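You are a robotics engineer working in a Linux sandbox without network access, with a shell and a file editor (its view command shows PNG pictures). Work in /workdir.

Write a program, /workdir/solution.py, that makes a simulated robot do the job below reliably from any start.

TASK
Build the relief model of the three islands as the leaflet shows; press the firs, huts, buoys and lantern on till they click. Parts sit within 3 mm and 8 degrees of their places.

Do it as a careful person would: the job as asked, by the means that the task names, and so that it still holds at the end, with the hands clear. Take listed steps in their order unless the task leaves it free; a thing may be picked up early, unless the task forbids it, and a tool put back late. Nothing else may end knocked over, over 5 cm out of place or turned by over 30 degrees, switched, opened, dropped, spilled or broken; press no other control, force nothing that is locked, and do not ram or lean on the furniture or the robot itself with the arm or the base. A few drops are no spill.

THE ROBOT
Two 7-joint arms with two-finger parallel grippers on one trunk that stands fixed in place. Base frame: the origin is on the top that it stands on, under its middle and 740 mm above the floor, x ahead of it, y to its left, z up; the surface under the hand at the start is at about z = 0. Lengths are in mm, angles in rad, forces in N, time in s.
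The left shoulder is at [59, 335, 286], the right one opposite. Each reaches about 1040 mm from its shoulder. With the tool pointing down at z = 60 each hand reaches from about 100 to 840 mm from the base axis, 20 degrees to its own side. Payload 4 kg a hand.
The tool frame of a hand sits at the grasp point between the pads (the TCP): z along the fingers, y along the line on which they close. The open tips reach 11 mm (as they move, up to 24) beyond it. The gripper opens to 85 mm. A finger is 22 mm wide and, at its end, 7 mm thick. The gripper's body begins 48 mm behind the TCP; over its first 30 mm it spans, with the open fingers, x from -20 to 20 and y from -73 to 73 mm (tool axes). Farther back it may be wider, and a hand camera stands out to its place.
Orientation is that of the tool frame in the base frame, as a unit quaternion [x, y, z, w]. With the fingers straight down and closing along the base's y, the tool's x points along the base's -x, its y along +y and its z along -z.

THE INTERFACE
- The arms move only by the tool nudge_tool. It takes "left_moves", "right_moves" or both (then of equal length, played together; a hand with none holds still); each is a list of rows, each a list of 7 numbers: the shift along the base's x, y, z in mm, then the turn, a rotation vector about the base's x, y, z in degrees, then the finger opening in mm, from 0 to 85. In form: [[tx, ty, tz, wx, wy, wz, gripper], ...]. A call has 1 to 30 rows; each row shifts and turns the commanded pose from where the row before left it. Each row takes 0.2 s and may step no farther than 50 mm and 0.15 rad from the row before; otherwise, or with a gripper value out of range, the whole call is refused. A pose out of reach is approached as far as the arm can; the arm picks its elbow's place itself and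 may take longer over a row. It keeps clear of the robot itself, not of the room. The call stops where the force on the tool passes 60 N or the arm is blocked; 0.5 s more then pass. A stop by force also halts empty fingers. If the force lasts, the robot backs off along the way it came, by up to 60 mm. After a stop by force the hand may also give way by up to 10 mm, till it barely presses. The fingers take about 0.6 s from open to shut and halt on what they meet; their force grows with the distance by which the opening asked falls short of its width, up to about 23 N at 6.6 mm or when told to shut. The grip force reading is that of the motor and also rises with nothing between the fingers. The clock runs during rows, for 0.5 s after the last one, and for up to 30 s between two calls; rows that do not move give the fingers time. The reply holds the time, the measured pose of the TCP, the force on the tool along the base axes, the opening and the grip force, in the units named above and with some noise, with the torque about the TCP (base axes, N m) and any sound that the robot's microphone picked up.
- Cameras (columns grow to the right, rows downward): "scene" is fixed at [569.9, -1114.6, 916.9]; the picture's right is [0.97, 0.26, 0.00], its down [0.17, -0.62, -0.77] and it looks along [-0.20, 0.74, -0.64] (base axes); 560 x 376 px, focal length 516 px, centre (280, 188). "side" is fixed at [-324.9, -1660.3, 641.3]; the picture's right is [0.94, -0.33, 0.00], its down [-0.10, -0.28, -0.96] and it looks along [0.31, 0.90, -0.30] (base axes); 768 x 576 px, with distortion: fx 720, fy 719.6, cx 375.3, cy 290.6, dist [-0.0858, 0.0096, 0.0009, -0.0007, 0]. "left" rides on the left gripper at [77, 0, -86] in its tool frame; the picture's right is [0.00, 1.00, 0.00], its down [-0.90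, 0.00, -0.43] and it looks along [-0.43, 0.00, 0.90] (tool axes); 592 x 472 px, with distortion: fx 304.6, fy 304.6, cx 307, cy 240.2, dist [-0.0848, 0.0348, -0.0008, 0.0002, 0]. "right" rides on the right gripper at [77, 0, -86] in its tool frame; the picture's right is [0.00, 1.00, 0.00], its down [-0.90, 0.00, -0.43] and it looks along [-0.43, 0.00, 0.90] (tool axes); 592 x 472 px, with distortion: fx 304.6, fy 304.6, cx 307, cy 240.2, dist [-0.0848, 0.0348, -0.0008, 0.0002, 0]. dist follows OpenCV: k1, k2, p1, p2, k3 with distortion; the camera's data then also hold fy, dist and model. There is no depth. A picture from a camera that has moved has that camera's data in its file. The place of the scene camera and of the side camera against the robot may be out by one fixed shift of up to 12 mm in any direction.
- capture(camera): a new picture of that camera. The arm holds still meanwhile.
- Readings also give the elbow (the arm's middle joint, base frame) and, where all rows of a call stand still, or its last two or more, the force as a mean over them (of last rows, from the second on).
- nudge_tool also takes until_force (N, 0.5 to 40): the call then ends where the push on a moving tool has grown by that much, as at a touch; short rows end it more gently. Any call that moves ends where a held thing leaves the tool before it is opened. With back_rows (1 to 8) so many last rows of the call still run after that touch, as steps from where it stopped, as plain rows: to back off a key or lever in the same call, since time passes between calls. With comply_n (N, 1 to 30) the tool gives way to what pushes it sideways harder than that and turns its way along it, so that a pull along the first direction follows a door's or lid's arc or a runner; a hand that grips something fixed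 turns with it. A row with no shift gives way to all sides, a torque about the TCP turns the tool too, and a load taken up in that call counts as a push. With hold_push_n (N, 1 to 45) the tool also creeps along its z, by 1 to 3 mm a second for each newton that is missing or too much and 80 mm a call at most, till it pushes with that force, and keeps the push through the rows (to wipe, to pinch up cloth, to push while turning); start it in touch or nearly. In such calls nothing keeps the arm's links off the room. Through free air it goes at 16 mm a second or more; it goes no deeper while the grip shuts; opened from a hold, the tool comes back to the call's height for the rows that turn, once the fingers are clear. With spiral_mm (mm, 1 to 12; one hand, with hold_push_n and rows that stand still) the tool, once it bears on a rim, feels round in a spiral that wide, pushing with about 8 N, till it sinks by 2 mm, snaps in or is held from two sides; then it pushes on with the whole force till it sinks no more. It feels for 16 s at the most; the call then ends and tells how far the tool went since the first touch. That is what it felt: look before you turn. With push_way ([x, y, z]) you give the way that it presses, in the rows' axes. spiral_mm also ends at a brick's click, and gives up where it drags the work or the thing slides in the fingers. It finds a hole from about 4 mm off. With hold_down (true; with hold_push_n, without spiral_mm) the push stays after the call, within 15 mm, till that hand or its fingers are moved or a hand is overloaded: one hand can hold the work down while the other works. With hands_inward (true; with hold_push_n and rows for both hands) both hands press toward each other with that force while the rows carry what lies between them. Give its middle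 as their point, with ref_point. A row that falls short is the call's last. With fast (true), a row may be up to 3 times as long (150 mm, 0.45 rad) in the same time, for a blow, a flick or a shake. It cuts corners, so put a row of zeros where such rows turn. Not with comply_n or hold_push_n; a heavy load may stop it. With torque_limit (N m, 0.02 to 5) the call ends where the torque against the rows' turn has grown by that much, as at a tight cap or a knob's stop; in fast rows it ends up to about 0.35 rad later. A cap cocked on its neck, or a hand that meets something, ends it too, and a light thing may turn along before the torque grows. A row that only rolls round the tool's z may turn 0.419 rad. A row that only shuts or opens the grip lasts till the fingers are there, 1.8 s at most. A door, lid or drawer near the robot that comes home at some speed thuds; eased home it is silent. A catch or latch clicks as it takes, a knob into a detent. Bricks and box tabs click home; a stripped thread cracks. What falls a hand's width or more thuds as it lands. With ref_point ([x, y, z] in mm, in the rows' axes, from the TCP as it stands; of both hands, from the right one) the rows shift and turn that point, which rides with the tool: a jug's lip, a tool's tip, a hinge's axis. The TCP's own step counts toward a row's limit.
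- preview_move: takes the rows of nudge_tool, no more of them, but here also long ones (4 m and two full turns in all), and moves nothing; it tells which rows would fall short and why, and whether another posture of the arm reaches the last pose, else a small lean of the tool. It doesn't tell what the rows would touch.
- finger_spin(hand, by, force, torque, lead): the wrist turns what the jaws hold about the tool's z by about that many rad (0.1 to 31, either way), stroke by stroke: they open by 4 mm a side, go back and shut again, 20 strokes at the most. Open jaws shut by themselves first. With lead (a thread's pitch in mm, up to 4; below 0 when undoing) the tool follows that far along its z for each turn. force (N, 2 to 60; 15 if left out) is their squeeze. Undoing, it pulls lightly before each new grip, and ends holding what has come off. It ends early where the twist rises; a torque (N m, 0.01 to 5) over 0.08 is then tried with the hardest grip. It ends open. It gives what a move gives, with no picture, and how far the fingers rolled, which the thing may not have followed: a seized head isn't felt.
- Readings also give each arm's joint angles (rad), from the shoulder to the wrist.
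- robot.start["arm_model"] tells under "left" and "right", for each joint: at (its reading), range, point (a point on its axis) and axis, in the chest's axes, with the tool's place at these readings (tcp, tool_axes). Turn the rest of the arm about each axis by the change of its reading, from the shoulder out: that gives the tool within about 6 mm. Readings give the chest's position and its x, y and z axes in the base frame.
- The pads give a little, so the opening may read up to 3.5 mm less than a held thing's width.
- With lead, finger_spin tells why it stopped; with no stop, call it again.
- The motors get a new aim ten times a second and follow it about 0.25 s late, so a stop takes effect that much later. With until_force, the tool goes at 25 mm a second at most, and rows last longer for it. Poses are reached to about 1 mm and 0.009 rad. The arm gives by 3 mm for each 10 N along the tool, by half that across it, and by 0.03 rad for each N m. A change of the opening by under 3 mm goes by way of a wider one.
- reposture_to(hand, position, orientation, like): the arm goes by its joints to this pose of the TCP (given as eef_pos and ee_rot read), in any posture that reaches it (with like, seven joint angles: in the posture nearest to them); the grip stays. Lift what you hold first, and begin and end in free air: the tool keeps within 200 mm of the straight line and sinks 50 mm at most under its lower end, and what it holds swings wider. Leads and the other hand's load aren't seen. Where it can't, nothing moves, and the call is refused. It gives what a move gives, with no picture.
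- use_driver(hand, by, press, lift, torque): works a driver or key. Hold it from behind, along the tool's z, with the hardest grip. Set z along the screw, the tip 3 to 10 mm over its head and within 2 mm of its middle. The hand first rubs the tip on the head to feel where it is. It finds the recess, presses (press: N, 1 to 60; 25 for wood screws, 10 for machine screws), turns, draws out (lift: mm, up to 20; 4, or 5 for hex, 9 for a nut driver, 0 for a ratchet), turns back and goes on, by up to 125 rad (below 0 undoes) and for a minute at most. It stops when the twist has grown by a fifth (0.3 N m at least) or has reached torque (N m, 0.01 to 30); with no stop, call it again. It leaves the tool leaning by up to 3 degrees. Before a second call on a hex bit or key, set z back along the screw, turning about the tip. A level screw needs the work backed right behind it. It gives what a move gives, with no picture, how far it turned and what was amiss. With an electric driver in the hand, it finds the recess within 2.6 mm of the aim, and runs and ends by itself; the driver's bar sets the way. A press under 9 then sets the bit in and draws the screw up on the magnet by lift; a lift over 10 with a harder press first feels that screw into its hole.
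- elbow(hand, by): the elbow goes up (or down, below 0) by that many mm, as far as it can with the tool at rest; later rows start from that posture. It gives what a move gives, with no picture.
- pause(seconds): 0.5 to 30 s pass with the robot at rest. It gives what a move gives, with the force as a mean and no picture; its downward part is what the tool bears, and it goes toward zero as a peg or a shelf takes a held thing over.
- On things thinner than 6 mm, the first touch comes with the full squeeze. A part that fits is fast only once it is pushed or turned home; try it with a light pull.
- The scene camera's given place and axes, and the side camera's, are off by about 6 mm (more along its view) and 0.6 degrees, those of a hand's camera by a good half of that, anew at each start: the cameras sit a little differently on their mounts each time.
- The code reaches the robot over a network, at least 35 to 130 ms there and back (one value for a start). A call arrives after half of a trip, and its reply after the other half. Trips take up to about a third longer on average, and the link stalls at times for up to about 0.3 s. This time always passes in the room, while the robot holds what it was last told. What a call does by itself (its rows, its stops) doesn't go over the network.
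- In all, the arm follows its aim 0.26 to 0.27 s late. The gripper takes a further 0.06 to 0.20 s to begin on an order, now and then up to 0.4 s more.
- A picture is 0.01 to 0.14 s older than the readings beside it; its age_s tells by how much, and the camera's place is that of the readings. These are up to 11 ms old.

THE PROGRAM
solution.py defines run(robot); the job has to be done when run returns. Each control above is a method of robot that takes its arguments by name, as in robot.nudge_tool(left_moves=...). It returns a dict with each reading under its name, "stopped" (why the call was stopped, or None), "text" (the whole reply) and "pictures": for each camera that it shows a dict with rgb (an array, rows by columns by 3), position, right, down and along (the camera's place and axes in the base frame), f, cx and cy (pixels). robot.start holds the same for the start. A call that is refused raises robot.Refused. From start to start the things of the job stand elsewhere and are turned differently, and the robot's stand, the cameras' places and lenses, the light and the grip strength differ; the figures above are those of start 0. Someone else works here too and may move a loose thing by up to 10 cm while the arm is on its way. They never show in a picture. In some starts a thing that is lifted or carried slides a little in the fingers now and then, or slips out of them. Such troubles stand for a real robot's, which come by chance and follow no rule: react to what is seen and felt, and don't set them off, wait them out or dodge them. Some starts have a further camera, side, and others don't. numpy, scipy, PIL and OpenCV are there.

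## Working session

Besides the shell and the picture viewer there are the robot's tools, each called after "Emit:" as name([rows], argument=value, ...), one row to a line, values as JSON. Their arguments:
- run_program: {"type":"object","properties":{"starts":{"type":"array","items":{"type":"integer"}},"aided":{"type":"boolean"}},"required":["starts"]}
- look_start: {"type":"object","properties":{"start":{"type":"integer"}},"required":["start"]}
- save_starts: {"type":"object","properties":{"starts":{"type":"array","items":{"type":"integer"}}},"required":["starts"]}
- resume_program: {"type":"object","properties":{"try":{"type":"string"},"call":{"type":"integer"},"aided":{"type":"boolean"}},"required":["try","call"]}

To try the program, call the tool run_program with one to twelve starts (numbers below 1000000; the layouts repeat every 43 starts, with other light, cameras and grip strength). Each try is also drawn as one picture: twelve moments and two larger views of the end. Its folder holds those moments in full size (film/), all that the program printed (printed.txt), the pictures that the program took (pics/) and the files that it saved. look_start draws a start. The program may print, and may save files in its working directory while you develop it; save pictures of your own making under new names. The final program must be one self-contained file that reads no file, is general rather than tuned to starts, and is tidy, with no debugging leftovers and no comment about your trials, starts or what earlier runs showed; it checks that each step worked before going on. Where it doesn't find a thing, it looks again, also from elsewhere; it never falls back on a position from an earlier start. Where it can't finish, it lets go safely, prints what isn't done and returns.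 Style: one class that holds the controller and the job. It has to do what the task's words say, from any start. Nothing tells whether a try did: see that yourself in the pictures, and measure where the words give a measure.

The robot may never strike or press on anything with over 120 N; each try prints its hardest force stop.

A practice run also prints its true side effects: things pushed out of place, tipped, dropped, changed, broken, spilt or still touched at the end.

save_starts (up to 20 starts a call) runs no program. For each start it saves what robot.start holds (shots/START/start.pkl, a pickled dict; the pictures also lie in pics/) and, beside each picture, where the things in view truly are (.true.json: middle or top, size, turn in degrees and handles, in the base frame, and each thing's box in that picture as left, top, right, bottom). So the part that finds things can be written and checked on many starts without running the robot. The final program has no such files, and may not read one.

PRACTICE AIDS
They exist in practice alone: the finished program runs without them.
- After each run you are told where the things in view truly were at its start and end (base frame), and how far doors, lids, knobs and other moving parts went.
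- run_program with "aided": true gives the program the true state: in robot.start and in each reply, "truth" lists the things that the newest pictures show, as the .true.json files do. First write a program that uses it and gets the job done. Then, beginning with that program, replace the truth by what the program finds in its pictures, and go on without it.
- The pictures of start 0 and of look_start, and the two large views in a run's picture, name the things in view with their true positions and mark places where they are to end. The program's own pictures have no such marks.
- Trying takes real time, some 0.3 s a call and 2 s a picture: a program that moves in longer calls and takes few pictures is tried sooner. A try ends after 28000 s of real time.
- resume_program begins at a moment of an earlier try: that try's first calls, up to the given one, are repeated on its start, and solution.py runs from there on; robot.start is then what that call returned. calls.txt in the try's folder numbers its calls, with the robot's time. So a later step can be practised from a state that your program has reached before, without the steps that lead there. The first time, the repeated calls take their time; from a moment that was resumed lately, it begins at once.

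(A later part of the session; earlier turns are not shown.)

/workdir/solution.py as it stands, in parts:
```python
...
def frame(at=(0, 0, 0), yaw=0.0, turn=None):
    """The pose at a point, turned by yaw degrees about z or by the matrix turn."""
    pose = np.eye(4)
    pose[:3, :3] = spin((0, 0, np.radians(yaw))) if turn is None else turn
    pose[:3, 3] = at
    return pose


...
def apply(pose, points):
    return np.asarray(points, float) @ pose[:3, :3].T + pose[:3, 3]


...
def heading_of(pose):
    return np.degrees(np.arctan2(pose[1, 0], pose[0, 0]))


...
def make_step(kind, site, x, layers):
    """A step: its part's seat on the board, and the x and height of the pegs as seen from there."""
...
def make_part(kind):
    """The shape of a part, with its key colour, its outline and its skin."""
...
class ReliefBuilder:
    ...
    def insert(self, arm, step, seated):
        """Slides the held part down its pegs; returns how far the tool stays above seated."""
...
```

View /workdir/view/b.png

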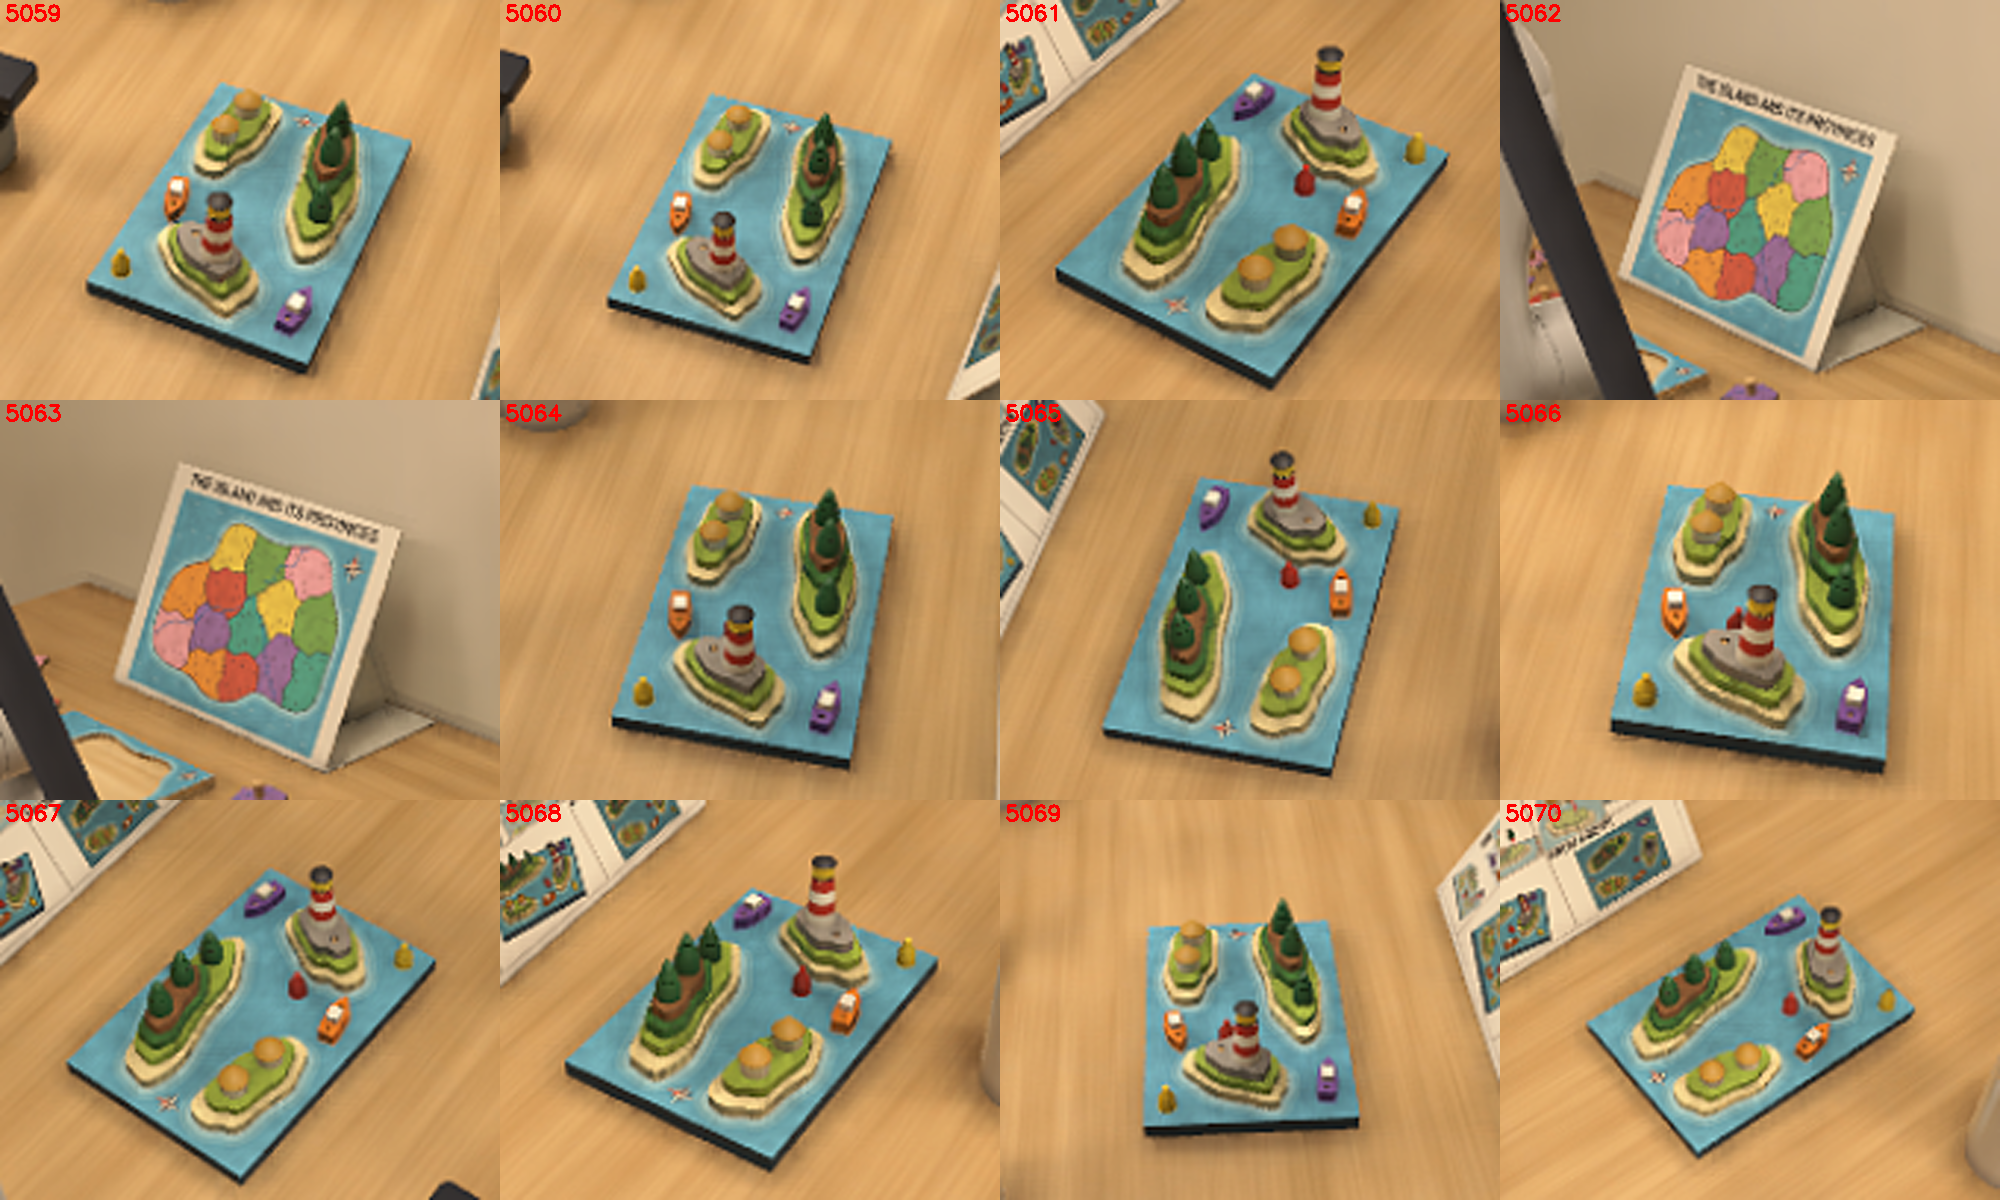

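View /workdir/view/a.png

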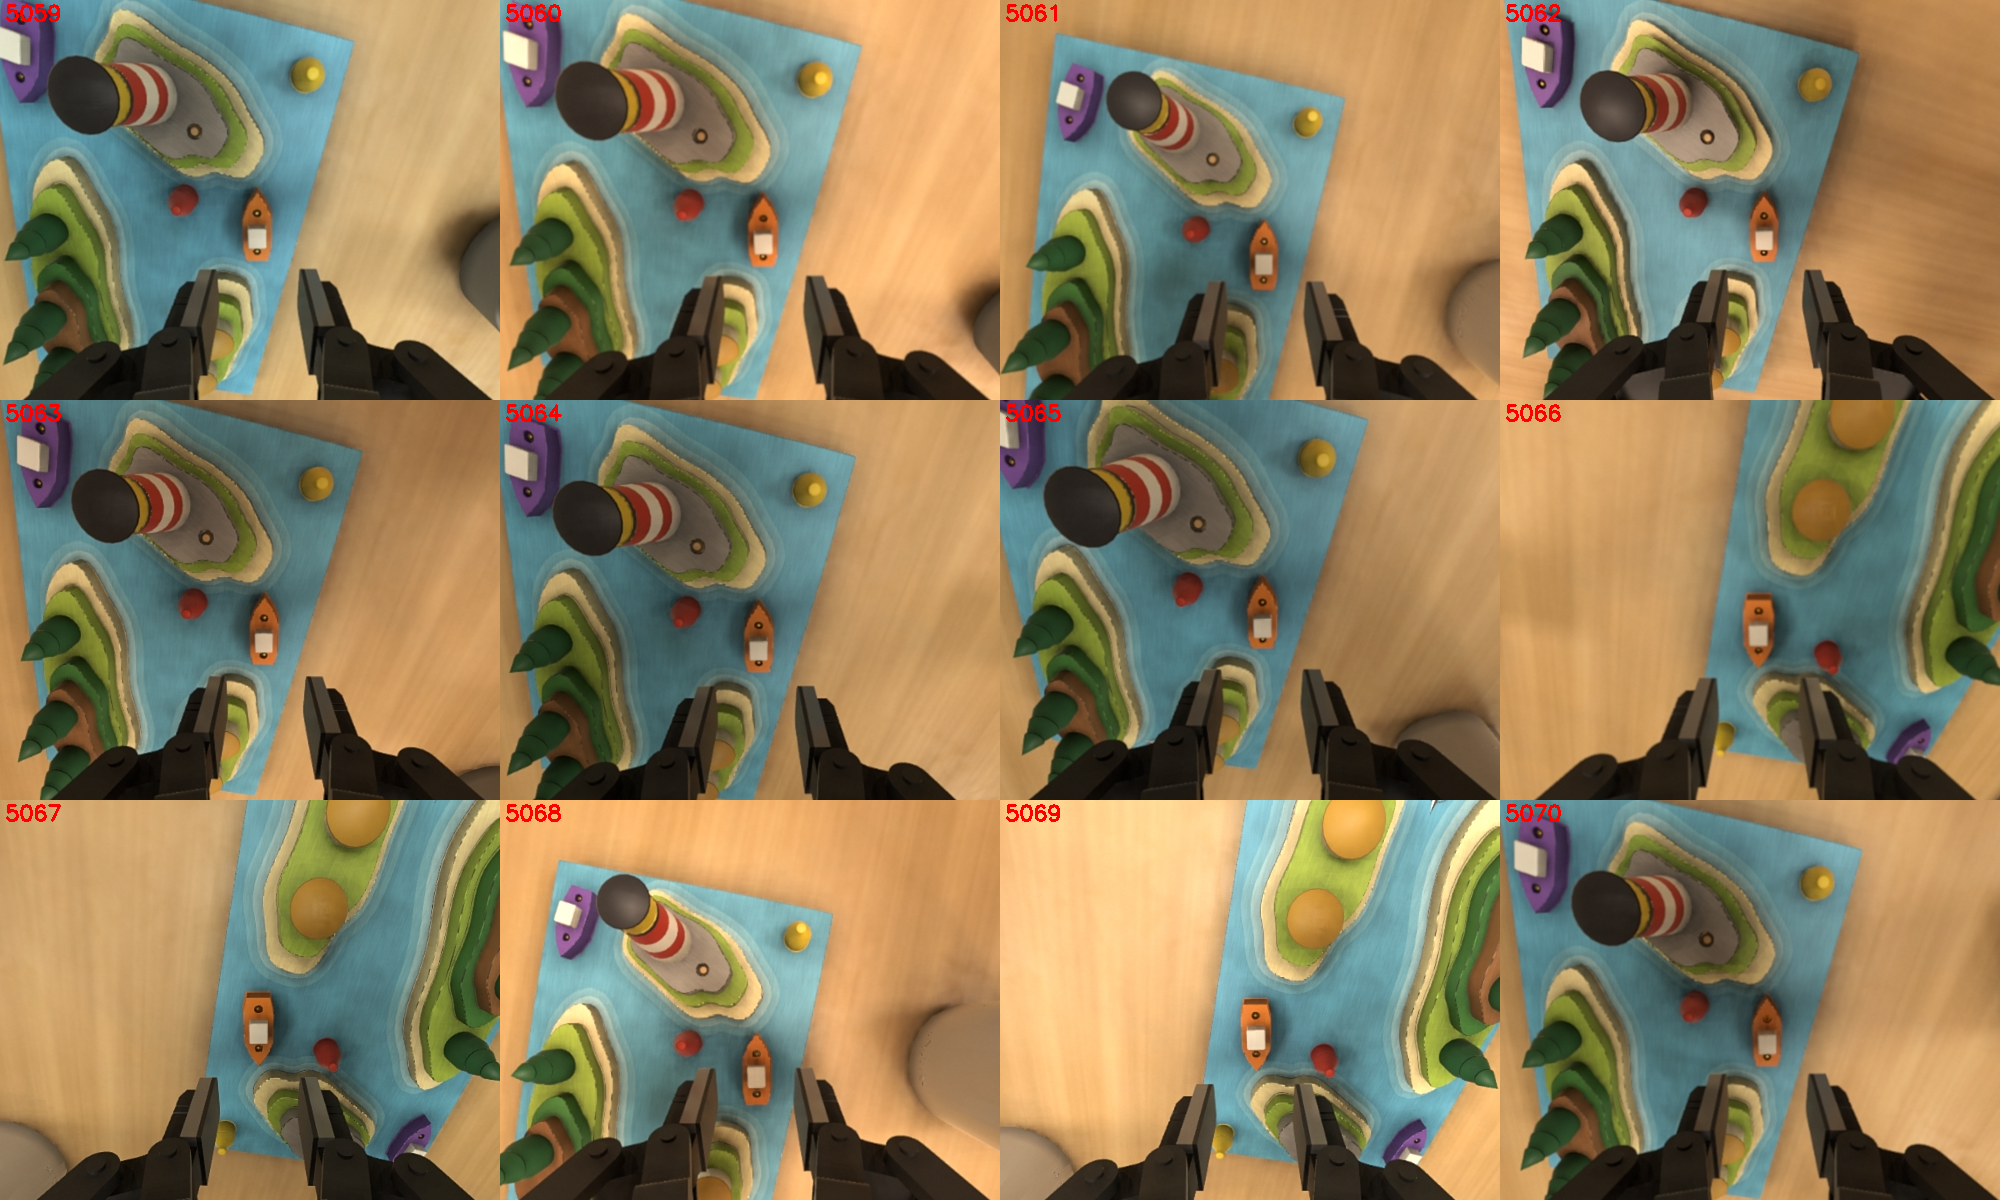

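```bash
cd /workdir; cat > dev/measure039.py <<'E'
import sys,numpy as np
sys.path.insert(0,'/workdir'); sys.dont_write_bytecode=True
import solution as S
names=['long sand','long meadow','long forest','long hilltop','round sand','round meadow','round rock','oval sand','oval meadow','tower','orange boat','purple boat','fir','fir','fir']
D={
5059:"281 30 -91;328 67 -81;328 67 -81;326 83 -81;325 84 -81;268 -57 -29;269 -58 -29;269 -59 -29;232 99 -99;232 98 -98;278 -63 0;215 1 -79;350 -68 82;328 67 0;322 102 0;336 21 0",
5060:"315 -10 -89;361 29 -79;362 28 -79;358 44 -79;358 46 -79;304 -98 -27;305 -98 -27;306 -99 -27;264 57 -97;264 56 -97;314 -103 0;249 -40 -77;387 -107 83;370 -18 0;361 28 0;355 63 0",
5061:"325 -311 -90;372 -273 -80;372 -275 -80;369 -258 -80;369 -256 -80;313 -399 -28;315 -400 -28;315 -400 -28;275 -243 -98;275 -245 -98;323 -404 0;260 -341 -78;396 -409 82;372 -274 0;366 -239 0;380 -320 0",
5062:"270 -52 3;229 -7 13;231 -6 13;214 -10 13;213 -10 13;358 -59 65;359 -58 65;359 -58 65;204 -104 -5;205 -105 -5;363 -50 0;302 -116 15;364 23 175;230 -6 0;275 4 0;195 -14 0",
5063:"332 -120 -90;380 -83 -80;380 -83 -80;377 -67 -80;377 -66 -80;320 -208 -28;322 -209 -28;322 -210 -28;282 -53 -98;283 -53 -98;330 -214 0;267 -149 -78;403 -218 82;380 -83 0;373 -48 0;388 -129 0",
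5064:"334 85 -90;380 123 -80;381 123 -80;377 139 -80;377 141 -80;322 -4 -28;323 -3 -28;324 -4 -27;283 152 -98;283 151 -98;332 -8 0;268 55 -78;404 -12 83;374 158 0;381 122 0;389 77 0",
5065:"331 -420 -90;379 -382 -80;379 -383 -80;376 -366 -80;376 -366 -80;320 -508 -28;320 -508 -27;321 -509 -28;282 -352 -98;282 -352 -98;329 -513 0;266 -449 -78;402 -519 82;379 -383 0;387 -428 0;373 -348 0",
5066:"337 70 -88;383 110 -78;383 108 -78;379 125 -78;379 126 -79;328 -18 -26;329 -19 -26;329 -19 -26;285 136 -96;285 136 -97;338 -23 0;272 39 -76;410 -26 84;383 108 0;376 143 0;392 63 0",
5067:"323 -119 -91;370 -82 -81;370 -83 -81;368 -66 -81;367 -65 -80;310 -207 -29;311 -208 -29;312 -208 -28;274 -51 -99;274 -52 -99;319 -213 0;257 -147 -79;392 -218 81;365 -47 0;370 -83 0;378 -128 0",
5068:"281 -270 -90;328 -232 -80;328 -234 -80;325 -217 -80;325 -215 -80;270 -358 -28;270 -359 -28;271 -359 -28;231 -203 -98;232 -203 -98;279 -364 0;216 -300 -78;352 -368 82;336 -279 0;328 -233 0;322 -198 0",
5069:"320 -123 -92;368 -86 -82;369 -87 -82;366 -71 -82;366 -70 -82;305 -210 -30;307 -211 -29;308 -211 -29;273 -54 -100;273 -54 -100;315 -216 0;254 -150 -80;387 -223 80;363 -52 0;369 -87 0;375 -133 0",
5070:"332 -220 -90;379 -183 -80;379 -184 -81;376 -167 -80;376 -166 -80;319 -308 -28;320 -309 -28;321 -309 -28;282 -153 -98;283 -153 -98;329 -313 0;266 -249 -78;401 -318 82;373 -148 0;379 -184 0;387 -229 0"}
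steps=[S.make_step(*s) for s in S.STEPS]; sh={k:S.make_part(k) for k in set(names)}
for s,t in D.items():
    r=np.array([[float(v) for v in p.split()] for p in t.split(';')]); B=S.frame((*r[0,:2],0),r[0,2]); e=[];a=[]
    for n,p in zip(names,r[1:]):
        mid=(sh[n].low+sh[n].high)/2
        e.append(min(np.linalg.norm(S.apply(B@st.seat,mid)[:2]-p[:2]) for st in steps if st.kind==n))
        if n not in('fir','tower'):
            st=[x for x in steps if x.kind==n][0]; a.append(abs((S.heading_of(B@st.seat)-p[2]+180)%360-180))
    print(s,'worst %.1f mm (%s), %.1f deg'%(max(e),names[int(np.argmax(e))],max(a)))
E
python3 dev/measure039.py; python3 - <<'E'
import cv2,glob,numpy as np
cv2.imwrite('/workdir/view/c.png',np.hstack([cv2.resize(cv2.imread(sorted(glob.glob(f'/workdir/runs/039_start{s}/film/*.png'))[-1])[100:320,200:460],None,fx=3,fy=3,interpolation=cv2.INTER_CUBIC) for s in (5062,5063)]))
E
cmp solution.py runs/039_start5070/solution.py && echo "solution.py is the tried file"; grep -n "^class \|^import\|^from\|print(" solution.py; grep -n -i "trial\|earlier run\|debug\|truth\|TODO" solution.py
```

```text
5059 worst 1.4 mm (fir), 1.1 deg
5060 worst 1.1 mm (orange boat), 0.1 deg
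5061 worst 1.3 mm (long meadow), 0.1 deg
5062 worst 1.6 mm (oval sand), 0.1 deg
5063 worst 1.4 mm (long sand), 0.1 deg
5064 worst 1.8 mm (long hilltop), 1.0 deg
5065 worst 1.5 mm (purple boat), 1.0 deg
5066 worst 1.0 mm (purple boat), 0.9 deg
5067 worst 1.2 mm (long hilltop), 1.1 deg
5068 worst 1.3 mm (long meadow), 0.1 deg
5069 worst 1.3 mm (round rock), 1.0 deg
5070 worst 1.3 mm (purple boat), 0.9 deg
solution.py is the tried file
6:from functools import lru_cache
7:from itertools import islice, product
8:from types import SimpleNamespace as Record
10:import cv2
11:import numpy as np
12:from scipy import ndimage
13:from scipy.spatial import ConvexHull, cKDTree
14:from scipy.spatial.transform import Rotation
1315:class ReliefBuilder:
2315:            print(f'Setback: {setback}.')
2347:        print(f'Not done: {", ".join(left)}.' if left else 'The model is built.')
1905:            room, trials = self.room_for(arm, part, planned=True), 0
1915:                trials += bool(put)
1916:                if trials == 8:
```

View /workdir/view/c.png

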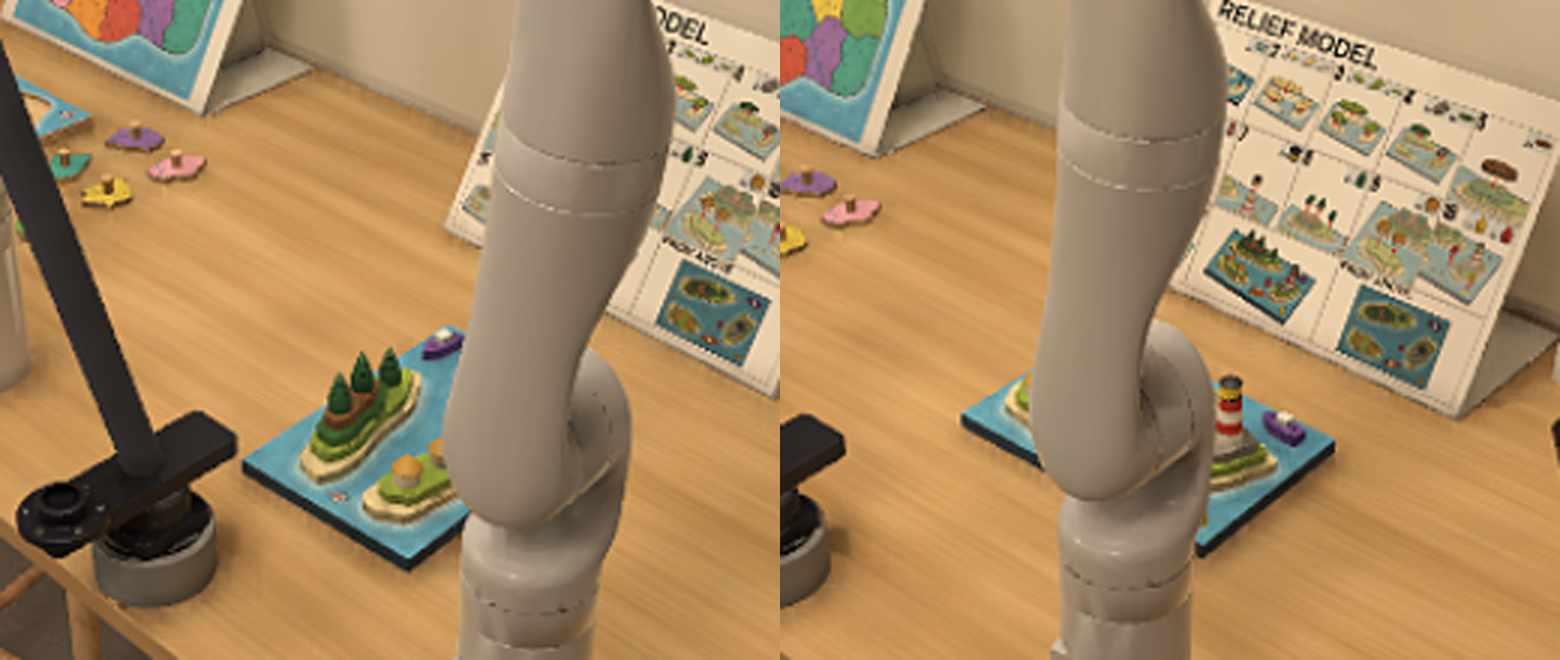

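```bash
cd /workdir; python3 - <<'E'
import cv2,glob,numpy as np
d='runs/039_start5063'
ps=sorted(glob.glob(d+'/pics/*.png'),key=lambda p:int(p.split('/')[-1].split('_')[0]))
cv2.imwrite('view/c.png',np.hstack([cv2.imread(ps[k])[:400,46:546] for k in (-13,-10,-7,-4)]))
E
```

```text
(no output)
```

View /workdir/view/c.png

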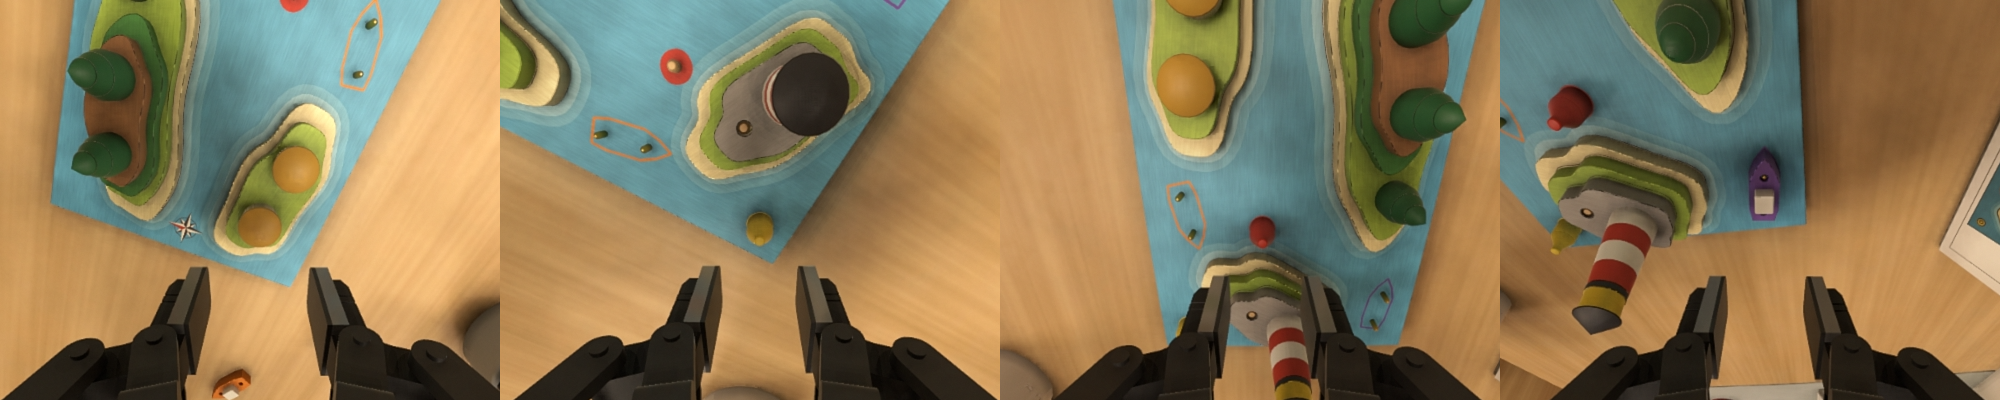

